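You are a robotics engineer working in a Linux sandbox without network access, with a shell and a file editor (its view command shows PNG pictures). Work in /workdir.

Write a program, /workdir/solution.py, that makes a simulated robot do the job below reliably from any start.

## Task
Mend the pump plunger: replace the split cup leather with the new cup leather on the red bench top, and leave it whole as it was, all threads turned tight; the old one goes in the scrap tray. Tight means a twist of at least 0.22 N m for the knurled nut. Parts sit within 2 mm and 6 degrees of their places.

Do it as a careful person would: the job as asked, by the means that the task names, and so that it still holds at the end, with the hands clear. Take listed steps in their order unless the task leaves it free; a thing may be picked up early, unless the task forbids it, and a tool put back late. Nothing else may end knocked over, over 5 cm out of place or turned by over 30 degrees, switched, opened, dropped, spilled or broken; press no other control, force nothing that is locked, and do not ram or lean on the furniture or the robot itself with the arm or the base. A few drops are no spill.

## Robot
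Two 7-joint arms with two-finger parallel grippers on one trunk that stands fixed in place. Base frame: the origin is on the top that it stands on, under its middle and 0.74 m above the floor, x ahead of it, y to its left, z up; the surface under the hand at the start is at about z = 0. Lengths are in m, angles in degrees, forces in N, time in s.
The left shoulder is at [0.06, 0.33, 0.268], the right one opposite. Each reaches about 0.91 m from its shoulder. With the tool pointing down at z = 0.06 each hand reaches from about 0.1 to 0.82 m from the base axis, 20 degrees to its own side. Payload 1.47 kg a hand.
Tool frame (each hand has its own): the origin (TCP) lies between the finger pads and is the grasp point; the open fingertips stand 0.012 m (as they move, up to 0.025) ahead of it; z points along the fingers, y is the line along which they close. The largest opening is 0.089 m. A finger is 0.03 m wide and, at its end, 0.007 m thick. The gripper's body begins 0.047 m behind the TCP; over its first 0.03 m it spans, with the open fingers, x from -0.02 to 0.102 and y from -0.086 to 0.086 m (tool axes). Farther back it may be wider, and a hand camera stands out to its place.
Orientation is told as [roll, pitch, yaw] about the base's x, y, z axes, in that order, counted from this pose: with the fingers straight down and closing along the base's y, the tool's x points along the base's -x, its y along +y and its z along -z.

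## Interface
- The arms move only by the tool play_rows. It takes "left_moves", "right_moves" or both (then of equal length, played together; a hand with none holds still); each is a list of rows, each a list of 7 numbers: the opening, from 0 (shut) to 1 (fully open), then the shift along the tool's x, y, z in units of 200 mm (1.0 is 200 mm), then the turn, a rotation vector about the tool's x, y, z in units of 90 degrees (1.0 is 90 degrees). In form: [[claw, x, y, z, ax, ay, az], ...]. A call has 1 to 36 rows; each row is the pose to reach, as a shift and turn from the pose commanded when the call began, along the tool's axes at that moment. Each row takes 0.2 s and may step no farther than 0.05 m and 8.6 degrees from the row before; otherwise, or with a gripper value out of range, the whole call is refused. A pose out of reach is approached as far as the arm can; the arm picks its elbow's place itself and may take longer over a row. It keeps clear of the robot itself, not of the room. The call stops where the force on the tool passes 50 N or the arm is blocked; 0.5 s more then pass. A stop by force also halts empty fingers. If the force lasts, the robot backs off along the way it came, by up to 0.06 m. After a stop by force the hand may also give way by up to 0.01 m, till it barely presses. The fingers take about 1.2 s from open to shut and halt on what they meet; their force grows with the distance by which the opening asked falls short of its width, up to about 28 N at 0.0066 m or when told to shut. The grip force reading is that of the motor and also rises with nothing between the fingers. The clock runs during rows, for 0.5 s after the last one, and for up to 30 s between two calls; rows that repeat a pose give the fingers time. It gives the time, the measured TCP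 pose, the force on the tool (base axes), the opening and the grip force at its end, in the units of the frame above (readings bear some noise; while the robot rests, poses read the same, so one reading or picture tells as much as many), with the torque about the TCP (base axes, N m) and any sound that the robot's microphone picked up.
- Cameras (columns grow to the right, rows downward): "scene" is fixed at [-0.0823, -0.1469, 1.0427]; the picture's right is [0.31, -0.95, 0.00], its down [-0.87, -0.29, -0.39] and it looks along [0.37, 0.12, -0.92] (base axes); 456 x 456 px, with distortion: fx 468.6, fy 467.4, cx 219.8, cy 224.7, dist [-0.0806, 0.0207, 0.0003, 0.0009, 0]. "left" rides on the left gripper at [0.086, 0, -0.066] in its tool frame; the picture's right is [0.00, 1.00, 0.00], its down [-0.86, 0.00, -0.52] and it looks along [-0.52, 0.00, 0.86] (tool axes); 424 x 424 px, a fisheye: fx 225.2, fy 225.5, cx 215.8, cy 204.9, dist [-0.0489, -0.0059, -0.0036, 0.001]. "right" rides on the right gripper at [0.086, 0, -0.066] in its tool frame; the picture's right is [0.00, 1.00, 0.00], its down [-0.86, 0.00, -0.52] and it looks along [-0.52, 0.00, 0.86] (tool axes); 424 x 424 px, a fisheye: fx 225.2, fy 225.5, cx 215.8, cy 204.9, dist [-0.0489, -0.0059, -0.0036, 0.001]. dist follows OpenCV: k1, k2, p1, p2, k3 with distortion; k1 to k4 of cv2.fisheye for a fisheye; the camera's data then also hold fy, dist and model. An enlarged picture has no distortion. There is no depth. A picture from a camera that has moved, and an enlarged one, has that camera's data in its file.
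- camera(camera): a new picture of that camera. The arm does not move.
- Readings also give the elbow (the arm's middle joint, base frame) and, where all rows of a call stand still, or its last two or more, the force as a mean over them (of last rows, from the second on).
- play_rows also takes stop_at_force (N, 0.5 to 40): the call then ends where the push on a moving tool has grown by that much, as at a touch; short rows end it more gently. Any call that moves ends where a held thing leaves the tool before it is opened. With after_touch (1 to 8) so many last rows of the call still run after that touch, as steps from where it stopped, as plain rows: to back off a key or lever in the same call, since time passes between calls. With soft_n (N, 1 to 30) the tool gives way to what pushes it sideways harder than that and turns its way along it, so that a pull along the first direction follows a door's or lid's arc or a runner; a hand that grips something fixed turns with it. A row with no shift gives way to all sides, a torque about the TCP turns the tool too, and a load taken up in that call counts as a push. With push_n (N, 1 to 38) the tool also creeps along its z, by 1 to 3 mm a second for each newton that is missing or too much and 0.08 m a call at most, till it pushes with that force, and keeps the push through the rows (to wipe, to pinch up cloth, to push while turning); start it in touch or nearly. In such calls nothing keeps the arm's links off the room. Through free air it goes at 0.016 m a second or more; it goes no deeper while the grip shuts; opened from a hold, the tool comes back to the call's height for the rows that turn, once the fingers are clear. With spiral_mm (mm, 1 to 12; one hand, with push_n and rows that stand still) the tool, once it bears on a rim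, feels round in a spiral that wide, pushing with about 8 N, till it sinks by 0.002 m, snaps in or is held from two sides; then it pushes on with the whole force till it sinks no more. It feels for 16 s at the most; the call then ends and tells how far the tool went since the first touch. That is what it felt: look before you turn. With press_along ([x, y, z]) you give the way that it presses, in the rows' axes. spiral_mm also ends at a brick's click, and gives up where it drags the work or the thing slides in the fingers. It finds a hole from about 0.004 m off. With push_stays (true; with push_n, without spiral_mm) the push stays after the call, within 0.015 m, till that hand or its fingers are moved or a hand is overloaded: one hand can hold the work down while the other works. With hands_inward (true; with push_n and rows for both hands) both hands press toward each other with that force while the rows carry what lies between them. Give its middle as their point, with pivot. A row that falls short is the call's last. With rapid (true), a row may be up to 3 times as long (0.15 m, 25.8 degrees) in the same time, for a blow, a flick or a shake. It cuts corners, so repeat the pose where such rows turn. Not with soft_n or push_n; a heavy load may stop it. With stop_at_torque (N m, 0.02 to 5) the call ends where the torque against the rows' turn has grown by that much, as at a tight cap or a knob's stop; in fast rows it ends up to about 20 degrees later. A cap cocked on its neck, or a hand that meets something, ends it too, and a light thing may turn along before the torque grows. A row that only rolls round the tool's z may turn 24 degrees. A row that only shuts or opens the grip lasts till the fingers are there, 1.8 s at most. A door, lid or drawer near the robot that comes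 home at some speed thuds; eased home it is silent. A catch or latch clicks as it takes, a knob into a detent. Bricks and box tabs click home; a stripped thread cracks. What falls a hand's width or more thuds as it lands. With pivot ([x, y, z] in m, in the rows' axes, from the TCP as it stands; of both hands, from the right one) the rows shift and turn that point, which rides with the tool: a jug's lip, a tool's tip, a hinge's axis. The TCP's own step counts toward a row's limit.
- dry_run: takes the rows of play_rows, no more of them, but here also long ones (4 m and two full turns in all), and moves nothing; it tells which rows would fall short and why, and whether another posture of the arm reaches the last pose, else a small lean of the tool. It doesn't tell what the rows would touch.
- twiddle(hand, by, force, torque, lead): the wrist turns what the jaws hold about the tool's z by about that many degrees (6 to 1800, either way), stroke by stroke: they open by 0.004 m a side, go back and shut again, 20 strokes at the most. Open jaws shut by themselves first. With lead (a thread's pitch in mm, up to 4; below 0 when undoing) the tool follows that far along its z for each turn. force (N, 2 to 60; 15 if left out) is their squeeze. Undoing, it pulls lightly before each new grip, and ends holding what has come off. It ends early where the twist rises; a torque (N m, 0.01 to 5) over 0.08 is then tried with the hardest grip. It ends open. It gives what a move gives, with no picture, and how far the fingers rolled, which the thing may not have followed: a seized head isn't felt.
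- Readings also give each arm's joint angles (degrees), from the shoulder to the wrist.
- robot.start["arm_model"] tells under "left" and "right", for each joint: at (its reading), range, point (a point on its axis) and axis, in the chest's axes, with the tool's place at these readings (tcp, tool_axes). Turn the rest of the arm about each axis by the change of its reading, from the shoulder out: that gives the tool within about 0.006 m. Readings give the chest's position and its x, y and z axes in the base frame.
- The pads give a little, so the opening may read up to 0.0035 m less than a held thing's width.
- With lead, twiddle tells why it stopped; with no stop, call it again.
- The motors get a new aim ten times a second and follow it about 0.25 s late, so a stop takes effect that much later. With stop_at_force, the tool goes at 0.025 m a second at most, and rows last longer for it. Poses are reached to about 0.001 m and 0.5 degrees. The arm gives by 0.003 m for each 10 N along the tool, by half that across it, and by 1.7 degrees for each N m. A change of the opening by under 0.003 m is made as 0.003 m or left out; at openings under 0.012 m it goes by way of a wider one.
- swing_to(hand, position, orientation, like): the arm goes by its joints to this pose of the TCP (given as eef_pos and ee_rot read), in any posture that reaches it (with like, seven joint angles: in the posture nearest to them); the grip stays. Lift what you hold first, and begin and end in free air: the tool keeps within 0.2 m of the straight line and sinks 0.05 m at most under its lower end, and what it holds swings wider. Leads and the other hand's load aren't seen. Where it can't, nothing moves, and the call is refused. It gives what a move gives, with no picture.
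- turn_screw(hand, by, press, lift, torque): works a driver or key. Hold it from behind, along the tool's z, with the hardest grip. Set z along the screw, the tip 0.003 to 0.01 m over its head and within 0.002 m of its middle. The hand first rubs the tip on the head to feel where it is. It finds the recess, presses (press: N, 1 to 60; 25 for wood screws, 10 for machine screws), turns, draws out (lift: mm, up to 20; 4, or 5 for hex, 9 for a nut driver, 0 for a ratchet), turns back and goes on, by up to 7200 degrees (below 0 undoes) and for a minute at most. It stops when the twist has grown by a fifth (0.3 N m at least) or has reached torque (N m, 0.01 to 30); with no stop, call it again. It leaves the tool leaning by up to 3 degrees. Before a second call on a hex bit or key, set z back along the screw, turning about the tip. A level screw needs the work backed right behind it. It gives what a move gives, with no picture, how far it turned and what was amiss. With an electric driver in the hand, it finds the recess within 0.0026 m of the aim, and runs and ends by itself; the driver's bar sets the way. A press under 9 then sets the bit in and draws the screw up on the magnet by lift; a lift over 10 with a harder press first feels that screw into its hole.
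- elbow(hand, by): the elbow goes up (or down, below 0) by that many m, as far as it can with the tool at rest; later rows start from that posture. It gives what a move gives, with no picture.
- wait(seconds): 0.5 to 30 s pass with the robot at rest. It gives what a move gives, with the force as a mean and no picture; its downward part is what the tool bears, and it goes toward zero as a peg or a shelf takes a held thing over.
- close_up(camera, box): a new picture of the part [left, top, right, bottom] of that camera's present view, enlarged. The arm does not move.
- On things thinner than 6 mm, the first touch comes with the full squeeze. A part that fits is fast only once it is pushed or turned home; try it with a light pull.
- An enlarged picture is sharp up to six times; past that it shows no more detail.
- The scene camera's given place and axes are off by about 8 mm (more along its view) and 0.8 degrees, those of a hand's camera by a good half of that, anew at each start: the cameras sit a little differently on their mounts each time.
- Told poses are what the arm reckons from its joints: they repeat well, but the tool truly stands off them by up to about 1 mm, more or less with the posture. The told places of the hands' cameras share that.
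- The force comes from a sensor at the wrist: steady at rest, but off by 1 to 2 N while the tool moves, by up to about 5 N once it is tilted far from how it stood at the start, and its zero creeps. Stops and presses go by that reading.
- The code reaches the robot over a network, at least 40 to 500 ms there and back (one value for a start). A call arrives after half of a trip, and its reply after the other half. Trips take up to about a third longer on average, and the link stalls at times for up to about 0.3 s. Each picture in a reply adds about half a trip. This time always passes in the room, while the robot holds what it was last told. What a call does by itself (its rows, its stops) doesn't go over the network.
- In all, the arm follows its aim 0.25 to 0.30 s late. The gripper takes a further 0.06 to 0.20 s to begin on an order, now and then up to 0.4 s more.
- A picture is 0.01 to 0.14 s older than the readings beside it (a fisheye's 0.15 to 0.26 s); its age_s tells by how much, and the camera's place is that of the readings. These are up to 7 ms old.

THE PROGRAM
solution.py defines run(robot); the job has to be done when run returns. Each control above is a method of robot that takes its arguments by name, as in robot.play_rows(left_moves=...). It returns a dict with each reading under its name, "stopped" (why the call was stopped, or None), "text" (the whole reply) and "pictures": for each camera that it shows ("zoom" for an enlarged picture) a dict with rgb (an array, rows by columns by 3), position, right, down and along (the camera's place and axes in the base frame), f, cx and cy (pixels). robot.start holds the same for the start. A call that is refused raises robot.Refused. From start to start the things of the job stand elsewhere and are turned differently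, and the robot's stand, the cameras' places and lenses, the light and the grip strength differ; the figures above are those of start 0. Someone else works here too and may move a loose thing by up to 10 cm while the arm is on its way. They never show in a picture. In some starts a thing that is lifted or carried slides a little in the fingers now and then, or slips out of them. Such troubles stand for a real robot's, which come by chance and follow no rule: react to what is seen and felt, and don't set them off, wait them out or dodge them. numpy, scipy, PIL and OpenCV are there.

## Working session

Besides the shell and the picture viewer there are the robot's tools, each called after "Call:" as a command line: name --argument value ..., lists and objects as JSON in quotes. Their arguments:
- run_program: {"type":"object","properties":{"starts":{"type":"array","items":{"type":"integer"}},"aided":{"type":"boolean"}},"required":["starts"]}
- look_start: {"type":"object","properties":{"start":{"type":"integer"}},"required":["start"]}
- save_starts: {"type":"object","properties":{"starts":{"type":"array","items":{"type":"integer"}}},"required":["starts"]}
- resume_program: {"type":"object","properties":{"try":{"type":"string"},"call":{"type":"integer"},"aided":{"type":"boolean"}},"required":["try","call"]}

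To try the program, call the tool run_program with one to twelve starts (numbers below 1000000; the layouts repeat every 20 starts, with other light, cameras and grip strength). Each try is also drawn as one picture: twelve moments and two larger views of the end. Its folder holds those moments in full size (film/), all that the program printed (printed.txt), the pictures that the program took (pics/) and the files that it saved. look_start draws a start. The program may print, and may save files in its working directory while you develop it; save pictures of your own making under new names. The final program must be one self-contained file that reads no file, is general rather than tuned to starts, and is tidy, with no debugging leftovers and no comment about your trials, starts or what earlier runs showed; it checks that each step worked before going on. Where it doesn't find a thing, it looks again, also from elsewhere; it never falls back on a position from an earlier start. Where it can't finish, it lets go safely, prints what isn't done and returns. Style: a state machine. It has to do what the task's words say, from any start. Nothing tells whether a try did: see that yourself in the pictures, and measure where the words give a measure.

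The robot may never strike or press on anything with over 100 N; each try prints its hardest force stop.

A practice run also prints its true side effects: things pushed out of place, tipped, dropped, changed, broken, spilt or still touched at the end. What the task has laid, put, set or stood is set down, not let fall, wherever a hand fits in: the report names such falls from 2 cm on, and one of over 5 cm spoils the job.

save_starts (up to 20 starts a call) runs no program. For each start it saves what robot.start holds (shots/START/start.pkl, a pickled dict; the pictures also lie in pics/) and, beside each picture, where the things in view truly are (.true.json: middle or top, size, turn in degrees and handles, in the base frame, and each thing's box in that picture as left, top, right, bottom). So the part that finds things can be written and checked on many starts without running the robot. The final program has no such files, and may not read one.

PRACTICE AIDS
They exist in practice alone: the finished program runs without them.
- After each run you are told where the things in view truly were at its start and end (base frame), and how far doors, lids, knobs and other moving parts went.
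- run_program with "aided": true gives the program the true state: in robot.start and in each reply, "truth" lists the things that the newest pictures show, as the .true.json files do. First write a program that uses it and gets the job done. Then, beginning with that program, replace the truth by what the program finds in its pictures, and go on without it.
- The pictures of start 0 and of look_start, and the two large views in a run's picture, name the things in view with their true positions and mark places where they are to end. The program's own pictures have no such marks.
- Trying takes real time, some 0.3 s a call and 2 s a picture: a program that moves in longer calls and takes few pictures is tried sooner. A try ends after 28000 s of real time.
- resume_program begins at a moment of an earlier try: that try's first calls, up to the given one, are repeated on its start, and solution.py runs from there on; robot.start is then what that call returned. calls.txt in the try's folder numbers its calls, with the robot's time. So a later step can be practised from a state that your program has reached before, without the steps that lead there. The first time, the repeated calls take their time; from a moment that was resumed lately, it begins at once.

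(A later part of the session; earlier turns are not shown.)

```bash
cd /workdir; ls; wc -l src/*; cat build.sh; cat src/a_vision.py
```

```text
__pycache__
build.sh
col0.py
dev.py
devtail.py
fitstats.py
geo.py
hooks
lg.sh
mont.py
natslips.py
ortho0.py
pics
prof.py
prog.py
rp.py
runs
shots
slides.py
solution.py
src
src_v1
st.sh
start0
sub.py
surv0.py
surv1.py
t_cal.py
t_cal2.py
t_cal3.py
t_cam.py
t_fit.py
t_held.py
t_seat.py
t_state.py
t_survey.py
tmp
  484 src/a_vision.py
  278 src/b_arm.py
  867 src/c_job.py
 1629 total
#!/bin/bash
# ./build.sh [final | resume RUN CALL [hook.py]]
cd /workdir; cat src/a_vision.py src/b_arm.py src/c_job.py > prog.py
if [ "$1" = final ]; then cp prog.py solution.py; else cat prog.py devtail.py > solution.py; fi
if [ "$1" = resume ]; then python - <<PY >> solution.py
import pickle,zlib,base64
S=pickle.loads(zlib.decompress(open('runs/$2/states.pkl','rb').read()))
print('_RESUME=',base64.b64encode(zlib.compress(S[$3])))
PY
[ -n "$4" ] && cat $4 >> solution.py; fi
if [ "$1" = hook ]; then cat $2 >> solution.py; fi
python -c "import ast;ast.parse(open('solution.py').read())"; python -m pyflakes prog.py 2>/dev/null
"""Mends the pump plunger: the split cup leather is exchanged for the new one.

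The nut is undone and the parts above the split leather are parked on the bench.
The split leather goes into the scrap tray, the stack is rebuilt round the new
leather and the nut is turned tight. Everything is found with the hand cameras.
Lengths are in m and angles in degrees, unless a name or comment says otherwise.
"""
from dataclasses import dataclass, replace
from enum import Enum, auto
from functools import cached_property
from itertools import product

import cv2
import numpy as np
from scipy.fft import fft2, ifft2
from scipy.ndimage import map_coordinates
from scipy.optimize import least_squares
from scipy.spatial import Delaunay
from scipy.spatial.transform import Rotation

MM = 0.001
UP = np.array([0.0, 0.0, 1.0])


# ---------------------------------------------------------------- the things

@dataclass(frozen=True)
class Lie:
    """How a round part lies: its middle, and its axis from foot to top."""
    middle: np.ndarray
    axis: np.ndarray

    @property
    def tilt(self):
        """How far it is from level, whichever way up."""
        return np.degrees(np.arccos(min(abs(self.axis[2]), 1)))

    @property
    def numbers(self):
        """Six numbers for fitting, in which a step of 1 is a mm or about a degree."""
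        return np.r_[self.middle / MM, np.degrees(self.axis)]

    @staticmethod
    def of(numbers):
        return Lie(numbers[:3] * MM, unit(numbers[3:]))

    def turned_over(self):
        return Lie(self.middle, -self.axis)

    def seen_from(self, pose):
        """The same in the tool frame."""
        return Lie((self.middle - pose.place) @ pose.axes, self.axis @ pose.axes)

    def carried_to(self, pose):
        """From the tool frame back to the base frame."""
        return Lie(pose.place + pose.axes @ self.middle, pose.axes @ self.axis)


@dataclass(frozen=True)
class Kind:
    """A round part. An edge is its radius and height over the foot, in mm, and the arc of it that shows."""
    name: str
    radius: float
    height: float
    hue: tuple              # log(R/G) and log(G/B), less those of the bench
    top_edges: tuple
    under_edges: tuple      # none, if it is the same either way up
    bore_foot: float = 0.0  # where its bore begins, over its foot

    def standing(self, place, foot=0.0):
        return Lie(np.r_[place[:2], foot + self.height / 2], UP)

    def settled(self, lie):
        """The same lie, but flat on the bench if it is about so; top up where that makes no difference."""
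        if lie.axis[2] < 0 and not self.under_edges:
            lie = lie.turned_over()
        if lie.tilt < 6 and abs(lie.middle[2] - self.height / 2) < 4 * MM:
            return Lie(self.standing(lie.middle).middle, np.sign(lie.axis[2]) * UP)
        return lie

    def half_height(self, axis):
        """From its middle down to its lowest point."""
        return self.height / 2 * abs(axis[2]) + self.radius * np.hypot(*axis[:2])

    def edges(self, view, lie):
        """The edges that show in this view, with their heights counted from the middle."""
        half = self.height / 2 / MM
        if lie.axis @ (view.position - lie.middle) > 0:
            return [(radius, height - half, arc) for radius, height, arc in self.top_edges]
        if self.under_edges:
            return [(radius, height - half, arc) for radius, height, arc in self.under_edges]
        return [(radius, half - height, arc) for radius, height, arc in self.top_edges]


LEATHER = Kind("cup leather", 27 * MM, 16 * MM, (0.18, 0.16),
               ((12.4, 16, "all"), (26.2, 15, "far"), (27, 0, "near"), (12.4, 13, "back")),
               ((27.3, 0, "all"), (25, 0, "near"), (23.4, 2, "back"), (13, 13, "near"), (13, 16, "back"),
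                (27, 14.5, "near")), 13 * MM)
SPLIT = replace(LEATHER, name="split cup leather", hue=(-0.10, -0.22))
SPACER = Kind("brass spacer", 22.5 * MM, 26 * MM, (0.04, 0.47),
              ((12.4, 26, "all"), (21, 26, "near"), (21.7, 25.3, "far"), (22.5, 0, "near")),
              ((13.7, 0, "all"), (12.4, 1.2, "back"), (22.5, 0, "all"), (22.5, 24.5, "near")))
FOLLOWER = Kind("iron follower", 25 * MM, 15 * MM, (-0.25, -0.30),
                ((12.4, 15, "all"), (16.5, 15, "near"), (25, 9, "sides"), (25, 9, "near"), (25, 0, "near")),
                ((13.7, 0, "all"), (12.4, 1.2, "back"), (25, 0, "all"), (25, 9, "near")))
WASHER = Kind("fibre washer", 21.5 * MM, 4 * MM, (0.55, -0.15),
              ((12.4, 4, "all"), (21.5, 4, "far"), (21.5, 0, "near"), (12.4, 0, "back")), ())
NUT = Kind("knurled nut", 20 * MM, 16 * MM, (0.04, 0.47), ((12.2, 16, "all"), (19, 16, "all")),
           ((13.4, 0, "all"), (12.4, 1.2, "back"), (17, 0, "all"), (19.3, 3, "near")))

# Angles round a part, counted from the side that faces the camera.
ARCS = {"all": np.arange(0, 360, 6), "near": np.arange(-60, 61, 4), "far": np.arange(108, 253, 4),
        "back": np.arange(144, 217, 6), "sides": np.r_[70:131:6, 230:291:6]}

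ROD_RADIUS, ROD_TOP, NUT_TOP = 0.011, 0.130, 0.137
TRAY_SIZE, TRAY_HEIGHT, TRAY_FLOOR = (0.13, 0.10), 0.028, 0.004
LEAFLET_WIDTH, LEAFLET_DEPTH, LEAFLET_HEIGHT, LEAFLET_LEAN = 0.42, 0.2, 0.27, 0.5


def direction(angle):
    return np.array([np.cos(np.radians(angle)), np.sin(np.radians(angle))])


def bearing(vector):
    return np.degrees(np.arctan2(vector[1], vector[0]))


def wrap(angle):
    return (angle + 180) % 360 - 180


def distance(a, b):
    """Between two places, as seen from above."""
    return float(np.hypot(a[0] - b[0], a[1] - b[1]))


def unit(vectors):
    return vectors / np.linalg.norm(vectors, axis=-1, keepdims=True)


# ---------------------------------------------------------------- pictures

CAMERA_PLACE = np.array([0.086, 0.0, -0.066])


class View:
    """A picture of a hand camera; mount corrects the camera's place on the tool."""

    def __init__(self, picture, tcp, tool_axes, mount, bench_hue=None):
        self.picture, self.tcp, self.tool_axes = picture, tcp, tool_axes
        self.remount(mount)
        self.rod = None
        self.bench_hue = bench_hue
        if bench_hue is None:
            bench = self.colours(Plan((0.25, 0), (0.17, 0.4), 8 * MM).points(0))
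            self.bench_hue = np.nanmedian(-np.diff(bench), axis=(0, 1))

    def remount(self, mount):
        told, tool = self.picture, self.tool_axes
        turn = tool @ Rotation.from_rotvec(mount[3:], degrees=True).as_matrix() @ tool.T
        self.position = self.tcp + tool @ (CAMERA_PLACE + mount[:3] * MM)
        self.axes = np.array([told["right"], told["down"], told["along"]]) @ turn.T

    def project(self, points):
        lens = self.picture
        x, y, z = np.moveaxis((points - self.position) @ self.axes.T, -1, 0)
        if lens.get("model") == "fisheye":
            off_axis = np.hypot(x, y) + 1e-9
            angle = np.minimum(np.arctan2(off_axis, z), 1.3)
            scale = angle * np.polyval([*lens["dist"][::-1], 1], angle ** 2) / off_axis
        else:
            scale = 1 / np.maximum(z, 1e-3)
        return np.stack([lens["cx"] + lens["f"] * x * scale,
                         lens["cy"] + lens.get("fy", lens["f"]) * y * scale], -1)

    def colours(self, points):
        """The logarithm of the colour at these places; NaN where the picture has none."""
        image = cv2.GaussianBlur(self.picture["rgb"].astype(np.float32), (0, 0), 0.6)
        image[image.max(-1) < 8] = np.nan
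        pixels = self.project(points).astype(np.float32)
        return np.log(4 + cv2.remap(image, pixels, None, cv2.INTER_LINEAR, borderValue=(np.nan,) * 3))

    def hues(self, points):
        """log(R/G) and log(G/B) at these places, less those of the bench; 0 where unseen."""
        return np.nan_to_num(-np.diff(self.colours(points)) - self.bench_hue)

    def shows(self, points):
        """For each point: whether the rod, if its place is known, leaves it in sight."""
        if self.rod is None:
            return np.ones(points.shape[:-1], bool)
        sight, to_rod = points - self.position, self.rod - self.position[:2]
        under_top = np.maximum((ROD_TOP - self.position[2]) / sight[..., 2], 0)
        share = np.clip(sight[..., :2] @ to_rod / (sight[..., :2] ** 2).sum(-1), under_top, 1)
        return (under_top >= 1) | (np.linalg.norm(share[..., None] * sight[..., :2] - to_rod, axis=-1) > ROD_RADIUS)

    def rays(self, pixels):
        """For an enlarged picture: the lines of sight of these pixels."""
        lens = self.picture
        slopes = (pixels - (lens["cx"], lens["cy"])) / (lens["f"], lens.get("fy", lens["f"]))
        return unit(slopes @ self.axes[:2] + self.axes[2])


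class Plan:
    """A grid over the bench: rows run along x, columns along y."""

    def __init__(self, centre, half_size, cell):
        self.cell = cell
        self.xy = np.stack(np.meshgrid(*[np.arange(c - h, c + h, cell) for c, h in zip(centre, half_size)],
                                       indexing="ij"), -1)

    def points(self, height):
        return np.dstack([self.xy, np.full(self.xy.shape[:2], height)])

    def offsets(self, reach):
        """The x and y of each cell of a filter kernel."""
        steps = np.arange(-int(reach / self.cell), int(reach / self.cell) + 1) * self.cell
        return np.meshgrid(steps, steps, indexing="ij")

    def peak(self, scores):
        index = np.unravel_index(np.argmax(scores), scores.shape)
        return float(scores[index]), self.xy[index]


def mean_over(values, region):
    """For each cell, the mean of the values under a kernel-shaped region round it."""
    return cv2.filter2D(np.float32(values), -1, np.float32(region / region.sum()), borderType=cv2.BORDER_CONSTANT)


def edge_field(image, blur):
    """For each pixel the doubled direction of its edge, as a complex number of size up to 1."""
    down, right = np.gradient(cv2.GaussianBlur(np.float32(image), (0, 0), blur), axis=(0, 1))
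    energy = (right ** 2 + down ** 2).sum(-1)
    return ((right + 1j * down) ** 2).sum(-1) / (energy + 5 * np.median(energy[energy > 0]))


# ---------------------------------------------------------------- finding things in wide pictures

def likeness(hues, kind):
    """How like the colour of such a part these hues are, from 0 to 1."""
    hue = np.array(kind.hue)
    along = hues @ hue / (hue @ hue)
    across = np.linalg.norm(hues - along[..., None] * hue, axis=-1) / np.linalg.norm(hue)
    return np.clip(1.5 * along, 0, 1) * np.clip(1.5 - 2 * across / np.maximum(along, 0.3), 0, 1)


def ring_scores(view, plan, kind, foot):
    """How much each cell looks like the middle of such a part, by its colour and its round edges."""
    points = plan.points(foot + kind.height)
    x, y = plan.offsets(kind.radius + 16 * MM)
    radius = np.hypot(x, y)
    alike = likeness(view.hues(points), kind)
    face = mean_over(alike, (radius > 13 * MM) & (radius < kind.radius - 2 * MM))
    around = mean_over(alike, (radius > kind.radius + 6 * MM) & (radius < kind.radius + 16 * MM))
    field = edge_field(np.nan_to_num(view.colours(points)), 0.8)
    outward = np.exp(2j * np.arctan2(x, y))
    rims = sum(np.exp(-0.5 * ((radius - rim) / plan.cell) ** 2) for rim in (12 * MM, kind.radius - MM))
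    kernel = outward * rims / rims.sum()
    roundness = sum(cv2.filter2D(np.float32(part(field)), -1, np.float32(part(kernel)))
                    for part in (np.real, np.imag))
    return np.clip(face - 0.6 * around, 0, 1) * np.clip(roundness, 0, 1)


def best_rectangle(plan, values, size, yaws, open_back=False):
    """The rectangle that best covers the high values and nothing more: score, middle and yaw."""
    margin = 0.025
    x, y = plan.offsets(np.hypot(*size) / 2 + 1.5 * margin)
    found = []
    for yaw in yaws:
        cos, sin = direction(yaw)
        u, v = x * cos + y * sin, y * cos - x * sin
        outside = np.maximum(abs(u) - size[0] / 2, abs(v) - size[1] / 2)
        border = (outside > 0) & (outside < margin) & ((u < 0) | (not open_back))
        found.append((*plan.peak(mean_over(values, outside <= 0) - mean_over(values, border)), yaw))
    return max(found, key=lambda rectangle: rectangle[0])


def find_plunger(views):
    plan = Plan((0.3, 0), (0.27, 0.45), 1.5 * MM)
    blurred = [cv2.dilate(ring_scores(view, plan, NUT, NUT_TOP - NUT.height), np.ones((5, 5))) for view in views]
    score, place = plan.peak(cv2.GaussianBlur(np.mean(np.sqrt(blurred), axis=0), (0, 0), 2))
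    return place if score > 0.25 else None


def find_tray(views, near=(0.3, 0), within=(0.35, 0.6)):
    """The tray's middle and the bearing of its long side."""
    plan = Plan(near, within, 3 * MM)
    hues = [view.hues(plan.points(0.7 * TRAY_HEIGHT)) for view in views]
    red = np.mean([np.clip((hue[..., 0] - 0.5 * hue[..., 1] - 0.1) / 0.15, 0, 1) for hue in hues], axis=0)
    score, place, yaw = best_rectangle(plan, red, TRAY_SIZE, range(0, 180, 3))
    return (place, yaw) if score > 0.6 else None


def find_leaflet(views, back):
    """The middle of the leaflet's foot and the bearing, roughly that of back, in which it leans."""
    plan, strip = Plan((0.47, 0), (0.31, 0.65), 5 * MM), 0.04
    paper = np.min([np.clip(-view.hues(plan.points(0))[..., 0] / 0.06 - 0.3, 0, 1) for view in views], axis=0)
    paper = cv2.morphologyEx(np.float32(paper), cv2.MORPH_CLOSE, np.ones((21, 21)))
    score, place, yaw = best_rectangle(plan, paper, (strip, LEAFLET_WIDTH), back + np.arange(-40, 41, 2), True)
    return (place - direction(yaw) * strip / 2, yaw) if score > 0.3 else None


def loose_candidates(view, kind, allowed, count=3):
    """The likeliest places of such a part on the bench, where allowed(points) holds."""
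    plan = Plan((0.27, 0), (0.4, 0.62), 2 * MM)
    scores = ring_scores(view, plan, kind, 0) * allowed(plan.points(kind.height))
    places = []
    for _ in range(count):
        score, place = plan.peak(scores)
        if score > 0.05:
            places.append(place)
        scores[np.linalg.norm(plan.xy - place, axis=-1) < 0.03] = 0
    return places


# ---------------------------------------------------------------- measuring parts in close-ups
# Here a pose is the six numbers of a Lie.

def outline(view, edges, pose):
    """The pixels of a part's edges and their normals, 0 where hidden, for one pose or an array of poses."""
    radius, height, angle = np.concatenate(
        [np.broadcast_arrays(r * MM, h * MM, np.radians(ARCS[arc])) for r, h, arc in edges], axis=1)[..., None]
    middle, axis = pose[..., None, :3] * MM, unit(pose[..., None, 3:])
    side = unit(np.cross(axis, view.position - middle))
    front = np.cross(side, axis)
    points = middle + height * axis + radius * (np.cos(angle) * front + np.sin(angle) * side)
    pixels = view.project(points)
    tangents = unit(view.project(points + 1e-4 * (np.cos(angle) * side - np.sin(angle) * front)) - pixels)
    return pixels, tangents[..., ::-1] * (1, -1) * view.shows(points)[..., None]


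def edge_template(normals):
    """What the edge field is multiplied by along an outline, so that a perfect match sums to 1."""
    doubled = (normals[..., 0] - 1j * normals[..., 1]) ** 2
    return doubled / np.maximum(abs(doubled).sum(-1, keepdims=True), 0.6 * doubled.shape[-1])


def edge_match(view, edges, poses, blur):
    """How well the picture's edges follow the outline, from 0 to 1, for each pose."""
    field = np.pad(edge_field(np.sqrt(view.picture["rgb"], dtype=np.float32), blur), 1)
    pixels, normals = outline(view, edges, poses)
    columns, rows = np.moveaxis(np.clip(np.rint(pixels).astype(int) + 1, 0, len(field) - 1), -1, 0)
    return (field[rows, columns] * edge_template(normals)).real.sum(-1)


def colour_match(view, kind, lie):
    """How like the part's colour the picture is within its outline, from 0 to 1."""
    side = unit(np.cross(lie.axis, view.position - lie.middle))
    ring = direction(ARCS["all"]).T @ (side, np.cross(side, lie.axis))
    points = lie.middle + (kind.radius - 4 * MM) * ring
    return float(np.average(likeness(view.hues(points[None])[0], kind), weights=view.shows(points) + 1e-6))


def nearest_edges(view, edges, pose, reach):
    """For each pixel of the outline: the strongest edge across it, its normal and its weight."""
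    image = cv2.GaussianBlur(np.sqrt(view.picture["rgb"], dtype=np.float32), (0, 0), 1.0)
    pixels, normals = outline(view, edges, pose)
    steps = np.arange(-reach - 1, reach + 1.01, 0.2)
    lines = (pixels[:, None, None] + steps[:, None, None] * normals[:, None, None]
             + np.arange(-3, 4, 1.5)[:, None] * (normals[:, ::-1] * (1, -1))[:, None, None])
    profile = np.stack([map_coordinates(image[..., k], [lines[..., 1], lines[..., 0]], order=1, mode="nearest")
                        for k in range(3)], -1).mean(2)
    strength = np.linalg.norm(profile[:, 6:] - profile[:, :-6], axis=-1)
    steps = steps[3:-3]
    peaks = (strength >= np.roll(strength, 1, 1)) & (strength >= np.roll(strength, -1, 1))
    peaks[:, [0, -1]] = False
    rating = peaks * np.sqrt(strength) * np.exp(-0.5 * (steps / reach) ** 2)
    best = rating.argmax(1)
    inside = ((pixels > 4) & (pixels < len(image) - 4)).all(1)
    weight = inside * np.clip(rating.max(1) / 0.6, 0, 1)
    return pixels + steps[best, None] * normals, normals, weight


def edge_errors(view, edges, pose, seen):
    pixels, normals, weight = seen
    return weight * ((outline(view, edges, pose)[0] - pixels) * normals).sum(1)


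def soften(errors, scale):
    """Errors reshaped so that their squares count for little far beyond the scale."""
    return np.sign(errors) * scale * np.sqrt(np.log1p((errors / scale) ** 2))


def fit_part(view, kind, lie, spread, shifts=(), tilts=()):
    """Measures a part that lies about so. Gives its lie and how well that matches the picture.

    Each of the shifts and tilts is a direction and the steps along it that are tried first."""
    edges, expected = kind.edges(view, lie), lie.numbers
    changes = [[step * np.r_[way, 0, 0, 0] for step in steps] for way, steps in shifts]
    changes += [[step * np.r_[0, 0, 0, way] for step in steps] for way, steps in tilts]
    candidates = expected + np.array(list(product(*changes))).sum(1)
    pose = candidates[np.argmax(edge_match(view, edges, candidates, 2.0))]
    for reach in (5, 3, 2):
        seen = nearest_edges(view, edges, pose, reach)
        pose = least_squares(
            lambda p: np.r_[soften(edge_errors(view, edges, p, seen), reach / 4), (p - expected) / spread],
            pose, max_nfev=12).x
    return Lie.of(pose), float(edge_match(view, edges, pose, 1.2))


def fit_level(view, kind, lie, within, depth=0):
    """Measures a level part, known to so many mm sideways and along the line of sight."""
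    steps, depths = np.arange(-within, within + 0.1), np.linspace(-depth, depth, 1 + 2 * (depth // 3))
    return fit_part(view, kind, lie, (30, 30, 0.2 + depth, 0.2, 0.2, 0.2),
                    (((1, 0, 0), steps), ((0, 1, 0), steps), (unit(lie.middle - view.position), depths)))


def fit_loose(view, kind, lie, within):
    """Measures a part whose place is known to so many mm, and its tilt roughly."""
    steps, sight = np.arange(-within, within + 0.1), unit(lie.middle - view.position)
    across = unit(np.cross(sight, lie.axis))
    return fit_part(view, kind, lie, (20, 20, 20, 10, 10, 10),
                    ((across, steps), (np.cross(sight, across), steps), (sight, (-6, 0, 6))),
                    ((across, (-6, 0, 6)), (np.cross(across, lie.axis), (-6, 0, 6))))


def fit_held(view, kind, lie):
    """Measures the part in the fingers, which may have slid or turned between them."""
    outward, closing, ahead = view.tool_axes.T
    return fit_part(view, kind, lie, (5, 5, 5, 2, 2, 2),
                    ((outward, range(-8, 9)), (closing, (-1, 0, 1)), (ahead, range(-11, 12))),
                    ((outward, range(-12, 13, 4)),))


def best_of(fits):
    """Of pairs of a lie and its match, the one that matches best."""
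    return max(fits, key=lambda fit: fit[1])


def unlike(fits, count):
    """Of pairs of a lie and its match, the best few that differ from each other."""
    kept = []
    for lie, match in sorted(fits, key=lambda fit: -fit[1]):
        if len(kept) < count and all(np.linalg.norm(lie.middle - other.middle) > 0.025 or lie.axis @ other.axis < 0.93
                                     for other, _ in kept):
            kept.append((lie, match))
    return kept


def sweep(view, kind, places, count=6):
    """The likeliest lies of a part anywhere in a close-up, at any tilt and as far off as one of the places."""
    image = np.sqrt(view.picture["rgb"], dtype=np.float32)[::2, ::2] / 2
    image += np.sqrt(view.picture["rgb"], dtype=np.float32)[1::2, 1::2] / 2
    size, padded = len(image), len(image) + 44
    spectrum = fft2(np.complex64(edge_field(image, 1.0)), (padded, padded))
    rays = view.rays(2 * np.stack(np.meshgrid(np.arange(size), np.arange(size)), -1) + 0.5)
    alike = np.float32(likeness(view.hues(view.position + rays), kind))
    ups = np.linspace(-1, 1, 420)
    axes = np.c_[np.sqrt(1 - ups ** 2)[:, None] * direction(137.5 * np.arange(len(ups))).T, ups]
    found = []
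    for place in places:
        away = np.linalg.norm(place - view.position)
        sight = (place - view.position) / away
        colour = cv2.GaussianBlur(alike, (0, 0), 0.3 * kind.radius / away * view.picture["f"])
        weight = np.clip(0.4 + 2 * colour, 0, 1)
        for axis in axes[(axes @ sight < -0.3) | (axes @ sight > (0.3 if kind.under_edges else 1))]:
            lie = Lie(place, axis)
            pixels, normals = outline(view, kind.edges(view, lie), lie.numbers)
            columns, rows = np.rint((pixels - view.project(place)) / 2).astype(int).T % padded
            template = np.zeros((padded, padded), np.complex64)
            np.add.at(template, (rows, columns), edge_template(normals).conj())
            scores = weight * ifft2(spectrum * fft2(template).conj()).real[:size, :size]
            ray = rays[np.unravel_index(scores.argmax(), scores.shape)]
            turn = Rotation.from_rotvec(np.cross(sight, ray))
            found.append((Lie(view.position + away * ray, turn.apply(axis)), scores.max()))
    return [lie for lie, _ in unlike(found, count)]


def calibrate(sightings, rod):
    """From close-ups of the nut, each with the edges seen in it: the camera's mount, the rod's place
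    and the typical error in pixels."""
    expected, spread = np.r_[np.zeros(6), rod / MM], np.array([5, 5, 5, 0.5, 0.5, 0.5, 5, 5])

    def errors(values):
        nut = NUT.standing(values[6:] * MM, NUT_TOP - NUT.height)
        for view, _ in sightings:
            view.remount(values[:6])
        return np.concatenate([edge_errors(view, NUT.edges(view, nut), nut.numbers, seen) for view, seen in sightings])

    unknowns = expected
    for scale in (100, 3, 1):
        unknowns = least_squares(
            lambda values: np.r_[0.3 * soften(errors(values), scale), (values - expected) / spread],
            unknowns, max_nfev=15).x
    return unknowns[:6], unknowns[6:] * MM, float(np.median(abs(errors(unknowns))))
```

```bash
cd /workdir; cat src/b_arm.py
```

```text
# ---------------------------------------------------------------- the hand and the room it needs

FULL_OPENING, FINGER_WIDTH = 0.0887, 0.03
HOVER = 0.055       # the hand stops so far short of a grip, and goes on by touch


def tool_axes(roll_pitch_yaw):
    return Rotation.from_euler("xyz", roll_pitch_yaw, degrees=True).as_matrix() @ np.diag([-1.0, 1.0, -1.0])


def fingertip(opening):
    """How far the fingertips stand ahead of the TCP; they swing forward as they shut."""
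    return np.sqrt(0.055 ** 2 - (0.0355 - (FULL_OPENING - opening) / 2) ** 2) - 0.030


@dataclass(frozen=True)
class Pose:
    """A pose of the TCP. The yaw is not wrapped; a lean about the closing line raises the camera."""
    place: np.ndarray
    yaw: float
    lean: float = 0.0
    roll: float = 0.0

    @property
    def angles(self):
        return np.array([self.yaw, self.lean, self.roll], float)

    @cached_property
    def axes(self):
        return tool_axes(self.angles[::-1])

    def at_height(self, height):
        return replace(self, place=np.r_[self.place[:2], height])

    def raised(self, rise, turn=0.0):
        return replace(self, place=self.place + rise * UP, yaw=self.yaw + turn)

    def shifted(self, shift):
        """Moved along its own axes."""
        return replace(self, place=self.place + self.axes @ shift)

    @property
    def hover(self):
        return self.shifted((0, 0, -HOVER))

    def path_to(self, goal, step, turn):
        shift, change = goal.place - self.place, goal.angles - self.angles
        count = int(np.ceil(max(np.linalg.norm(shift) / step, np.linalg.norm(change) / turn, 1e-6)))
        return [Pose(self.place + share * shift, *(self.angles + share * change))
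                for share in np.arange(1, count + 1) / count]


def hand_shape(opening):
    """Points on the fingers and a little outside the body, the camera and the wrist, in the tool frame."""
    fingers = [(x, side * (opening / 2 + outward), z)
               for z, thickness in ((fingertip(opening), 0.007), (0, 0.012), (-0.02, 0.022), (-0.04, 0.04))
               for x, side, outward in product((-0.015, 0, 0.015), (-1, 1), (0, thickness))]
    body = product((-0.026, 0, 0.02), np.linspace(-0.092, 0.092, 11), (-0.041,))
    camera = product(np.linspace(0.04, 0.11, 5), np.linspace(-0.05, 0.05, 7), (-0.041, -0.1))
    wrist = [(*0.052 * direction(angle), z) for angle in range(0, 360, 20) for z in (-0.071, -0.11, -0.15, -0.23)]
    return np.array([*fingers, *body, *camera, *wrist])


@dataclass(frozen=True)
class Solid:
    """An upright block on a rounded rectangle. Its front may lean back by so much for each m of height."""
    middle: np.ndarray
    height: float
    radius: float = 0.0
    size: tuple = (0.0, 0.0)
    yaw: float = 0.0
    lean: float = 0.0
    bottom: float = -1.0

    def gap(self, points):
        cos, sin = direction(self.yaw)
        x, y, z = np.moveaxis(points - np.r_[self.middle[:2], 0], -1, 0)
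        u, v = x * cos + y * sin, y * cos - x * sin
        along = np.maximum(u - self.size[0] / 2, (self.lean * z - u - self.size[0] / 2) / np.hypot(1, self.lean))
        across = abs(v) - self.size[1] / 2
        flat = np.hypot(np.maximum(along, 0), np.maximum(across, 0)) + np.minimum(np.maximum(along, across), 0)
        return np.max([flat - self.radius, z - self.height, self.bottom - z], axis=0)


def clearance(solids, points):
    return np.min([solid.gap(points) for solid in solids], axis=0)


def room_at(poses, shape, solids):
    """For each pose, how far the shape that the tool carries is from the nearest solid."""
    return clearance(solids, np.array([pose.place + shape @ pose.axes.T for pose in poses])).min(1)


# ---------------------------------------------------------------- an arm

class Dropped(Exception):
    """What the hand held has left it."""


class Blocked(Exception):
    """The arm met something, or has no way to its goal."""


class Stuck(Exception):
    """The job cannot be finished."""


class Arm:
    """Moves one arm between poses. Rows count from the commanded pose, so that is kept track of."""

    def __init__(self, robot, hand):
        self.robot, self.hand = robot, hand
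        self.side = 1 if hand == "left" else -1
        self.reply = robot.start
        self.shoulder = np.array(robot.start["arm_model"][hand]["point"][0][:2])
        self.opening = FULL_OPENING
        self.holding = None         # the gap between the fingers, while they hold something
        self.in_hand = None         # how that lies, in the tool frame
        self.mount, self.bench_hue = np.zeros(6), None
        self.pose = self.commanded_place = self.commanded_axes = None
        self.take_measured_pose(self.yaw_at(self.place(), 0))
        self.first_view = View(robot.start["pictures"][hand], self.place(), self.axes(), self.mount, np.zeros(2))

    def read(self, name):
        return np.array(self.reply[f"{self.hand}_{name}"])

    def place(self):
        return self.read("eef_pos")

    def axes(self):
        return tool_axes(self.read("ee_rot"))

    def reach_to(self, place):
        return distance(place, self.shoulder)

    def reaches(self, pose):
        """Whether the pose is neither too far from the shoulder nor too close to it."""
        return self.reach_to(pose.shifted((0, 0, -0.25)).place) > 0.172 and self.reach_to(pose.place) < 0.74

    def awkwardness(self, place):
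        """A cost for working at this place, at the end of the reach or close to either shoulder."""
        reach, from_other = self.reach_to(place), distance(place, self.shoulder * (1, -1))
        return (2 * max(2 * (0.28 - reach), reach - 0.52, 0) + (0 if 0.175 < reach < 0.68 else 0.5)
                + 6 * max(0.27 - from_other, 0))

    def yaw_at(self, place, twist):
        """The yaw at this place with the wrist so far from its middle, where the camera points outward."""
        return bearing(place[:2] - self.shoulder) + 180 + twist

    def twist_of(self, pose):
        return pose.yaw - self.yaw_at(pose.place, 0)

    def take_pose(self, pose):
        self.pose, self.commanded_place, self.commanded_axes = pose, pose.place, pose.axes

    def take_measured_pose(self, rough_yaw):
        yaw, *leans = self.read("ee_rot")[::-1]
        leans = [lean if abs(lean) > 4 else 0 for lean in leans]
        self.take_pose(Pose(self.place(), rough_yaw + wrap(yaw - rough_yaw), *leans))
        self.commanded_axes = self.axes()

    def rows(self, path):
        axes = self.commanded_axes
        return [[*(pose.place - self.commanded_place) @ axes / 0.2,
                 *Rotation.from_matrix(axes.T @ pose.axes).as_rotvec(degrees=True) / 90] for pose in path]

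    def moves(self, rows):
        return {f"{self.hand}_moves": [[self.opening / FULL_OPENING, *map(float, row)] for row in rows]}

    def play(self, rows, path, **guards):
        """Plays the rows that lead along this path. False if a guard ended them."""
        self.reply = self.robot.play_rows(**self.moves(rows), **guards)
        stopped, short = self.reply["stopped"], "out of reach" in self.reply["text"]
        guarded = bool(stopped) and "asked" in stopped
        if stopped or short:
            nearest = min(path, key=lambda pose: np.linalg.norm(pose.place - self.place())
                          + MM * abs(wrap(pose.yaw - self.read("ee_rot")[2])))
            self.take_measured_pose(nearest.yaw)
            if guarded and "as far along" in stopped:
                self.take_pose(nearest.at_height(self.place()[2]))
        self.check_load()
        if (stopped or short) and not guarded:
            raise Blocked(stopped or "a pose is out of reach")
        return not guarded

    def follow(self, path, **guards):
        """Moves through the poses, one to a row. False if a guard ended the move."""
        for first in range(0, len(path), 36):
            piece = path[first:first + 36]
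            if not self.play(self.rows(piece), piece, **guards):
                return False
            self.take_pose(piece[-1])
        return True

    def go(self, goal, step=0.03, turn=8, rest=0, **guards):
        return self.follow(self.pose.path_to(goal, step, turn) + [goal] * rest, **guards)

    def roll(self, angle, rest=0, **guards):
        """Only rolls the upright tool, which may be done in longer rows."""
        path = self.pose.path_to(self.pose.raised(0, angle), 1, 23) + [self.pose.raised(0, angle)] * rest
        if not self.play([[0, 0, 0, 0, 0, (self.pose.yaw - pose.yaw) / 90] for pose in path], path, **guards):
            return False
        self.pose = path[-1]
        self.commanded_axes = self.commanded_axes @ Rotation.from_euler("z", -angle, degrees=True).as_matrix()
        return True

    def trim(self):
        """In free air: lets the next move make up a part of what the tool is off."""
        off = Rotation.from_matrix(self.commanded_axes.T @ self.axes()).as_rotvec()
        self.commanded_axes = self.commanded_axes @ Rotation.from_rotvec(0.3 * off).as_matrix()
        self.commanded_place = self.commanded_place + 0.3 * (self.place() - self.commanded_place)

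    def check_load(self):
        if self.holding and ("left the tool" in self.reply["text"] or self.read("finger_gap") < self.holding - 6 * MM):
            self.holding = None
            raise Dropped

    def can_follow(self, poses):
        for step, turn in ((0.05, 15), (0.1, 45)):
            path = [pose for a, b in zip([self.pose, *poses], poses) for pose in a.path_to(b, step, turn)]
            if len(path) <= 36:
                break
        return "fall short" not in self.robot.dry_run(**self.moves(self.rows(path)))["text"]

    def swing(self, goal):
        """Goes by the joints, ending with the elbow up. A rolled tool is to point across at the other arm."""
        joints = [-self.side * bearing(goal.place[:2] - self.shoulder), -30, 0, 125, 0, 85,
                  self.side * self.twist_of(goal)]
        if goal.roll:
            joints = [10, -40, 5, 165, 105, 77, -45 - goal.lean]
        self.reply = self.robot.swing_to(hand=self.hand, position=goal.place.tolist(), like=np.array(joints).tolist(),
                                         orientation=wrap(goal.angles[::-1]).tolist())
        if self.reply["stopped"]:
            self.take_measured_pose(self.yaw_at(self.place(), 0))
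        else:
            self.take_pose(goal)
        self.check_load()
        if self.reply["stopped"]:
            raise Blocked(self.reply["stopped"])

    def keep_elbow_up(self):
        if abs(self.read("joint angles")[2]) > 30:
            self.reply = self.robot.elbow(hand=self.hand, by=0.3)
            self.check_load()

    def open(self, opening):
        opening = min(opening, FULL_OPENING)
        if opening != self.opening:
            self.opening, self.holding = opening, None
            self.reply = self.robot.play_rows(**self.moves([[0] * 6]))

    def shut_on(self, width):
        """Shuts the fingers; true if they now hold something of this width."""
        self.open(0.0)
        if -5 * MM < self.read("finger_gap") - width < 3 * MM:
            self.holding = float(self.read("finger_gap"))
        return bool(self.holding)

    def view_of(self, picture):
        view = View(picture, self.place(), self.axes(), self.mount, self.bench_hue)
        self.bench_hue = view.bench_hue
        return view

    def picture(self):
        return self.view_of(self.robot.camera(camera=self.hand)["pictures"][self.hand])

    def close_up(self, places, radius):
        """An enlarged picture that shows so much round each of the places."""
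        first = self.first_view
        corners = np.array([place + radius * np.r_[direction(angle), rise]
                            for place in places for angle in range(0, 360, 45) for rise in (-0.25, 0.25)])
        pixels = first.project(first.tcp + (corners - self.place()) @ self.axes() @ first.tool_axes.T)
        half = int(np.clip(np.ptp(pixels, axis=0).max() / 2 + 4, 36, 150))
        middle = np.clip((pixels.min(0) + pixels.max(0)) / 2, half, len(first.picture["rgb"]) - 1 - half).astype(int)
        reply = self.robot.close_up(camera=self.hand, box=np.r_[middle - half, middle + half].tolist())
        return self.view_of(reply["pictures"]["zoom"])
```

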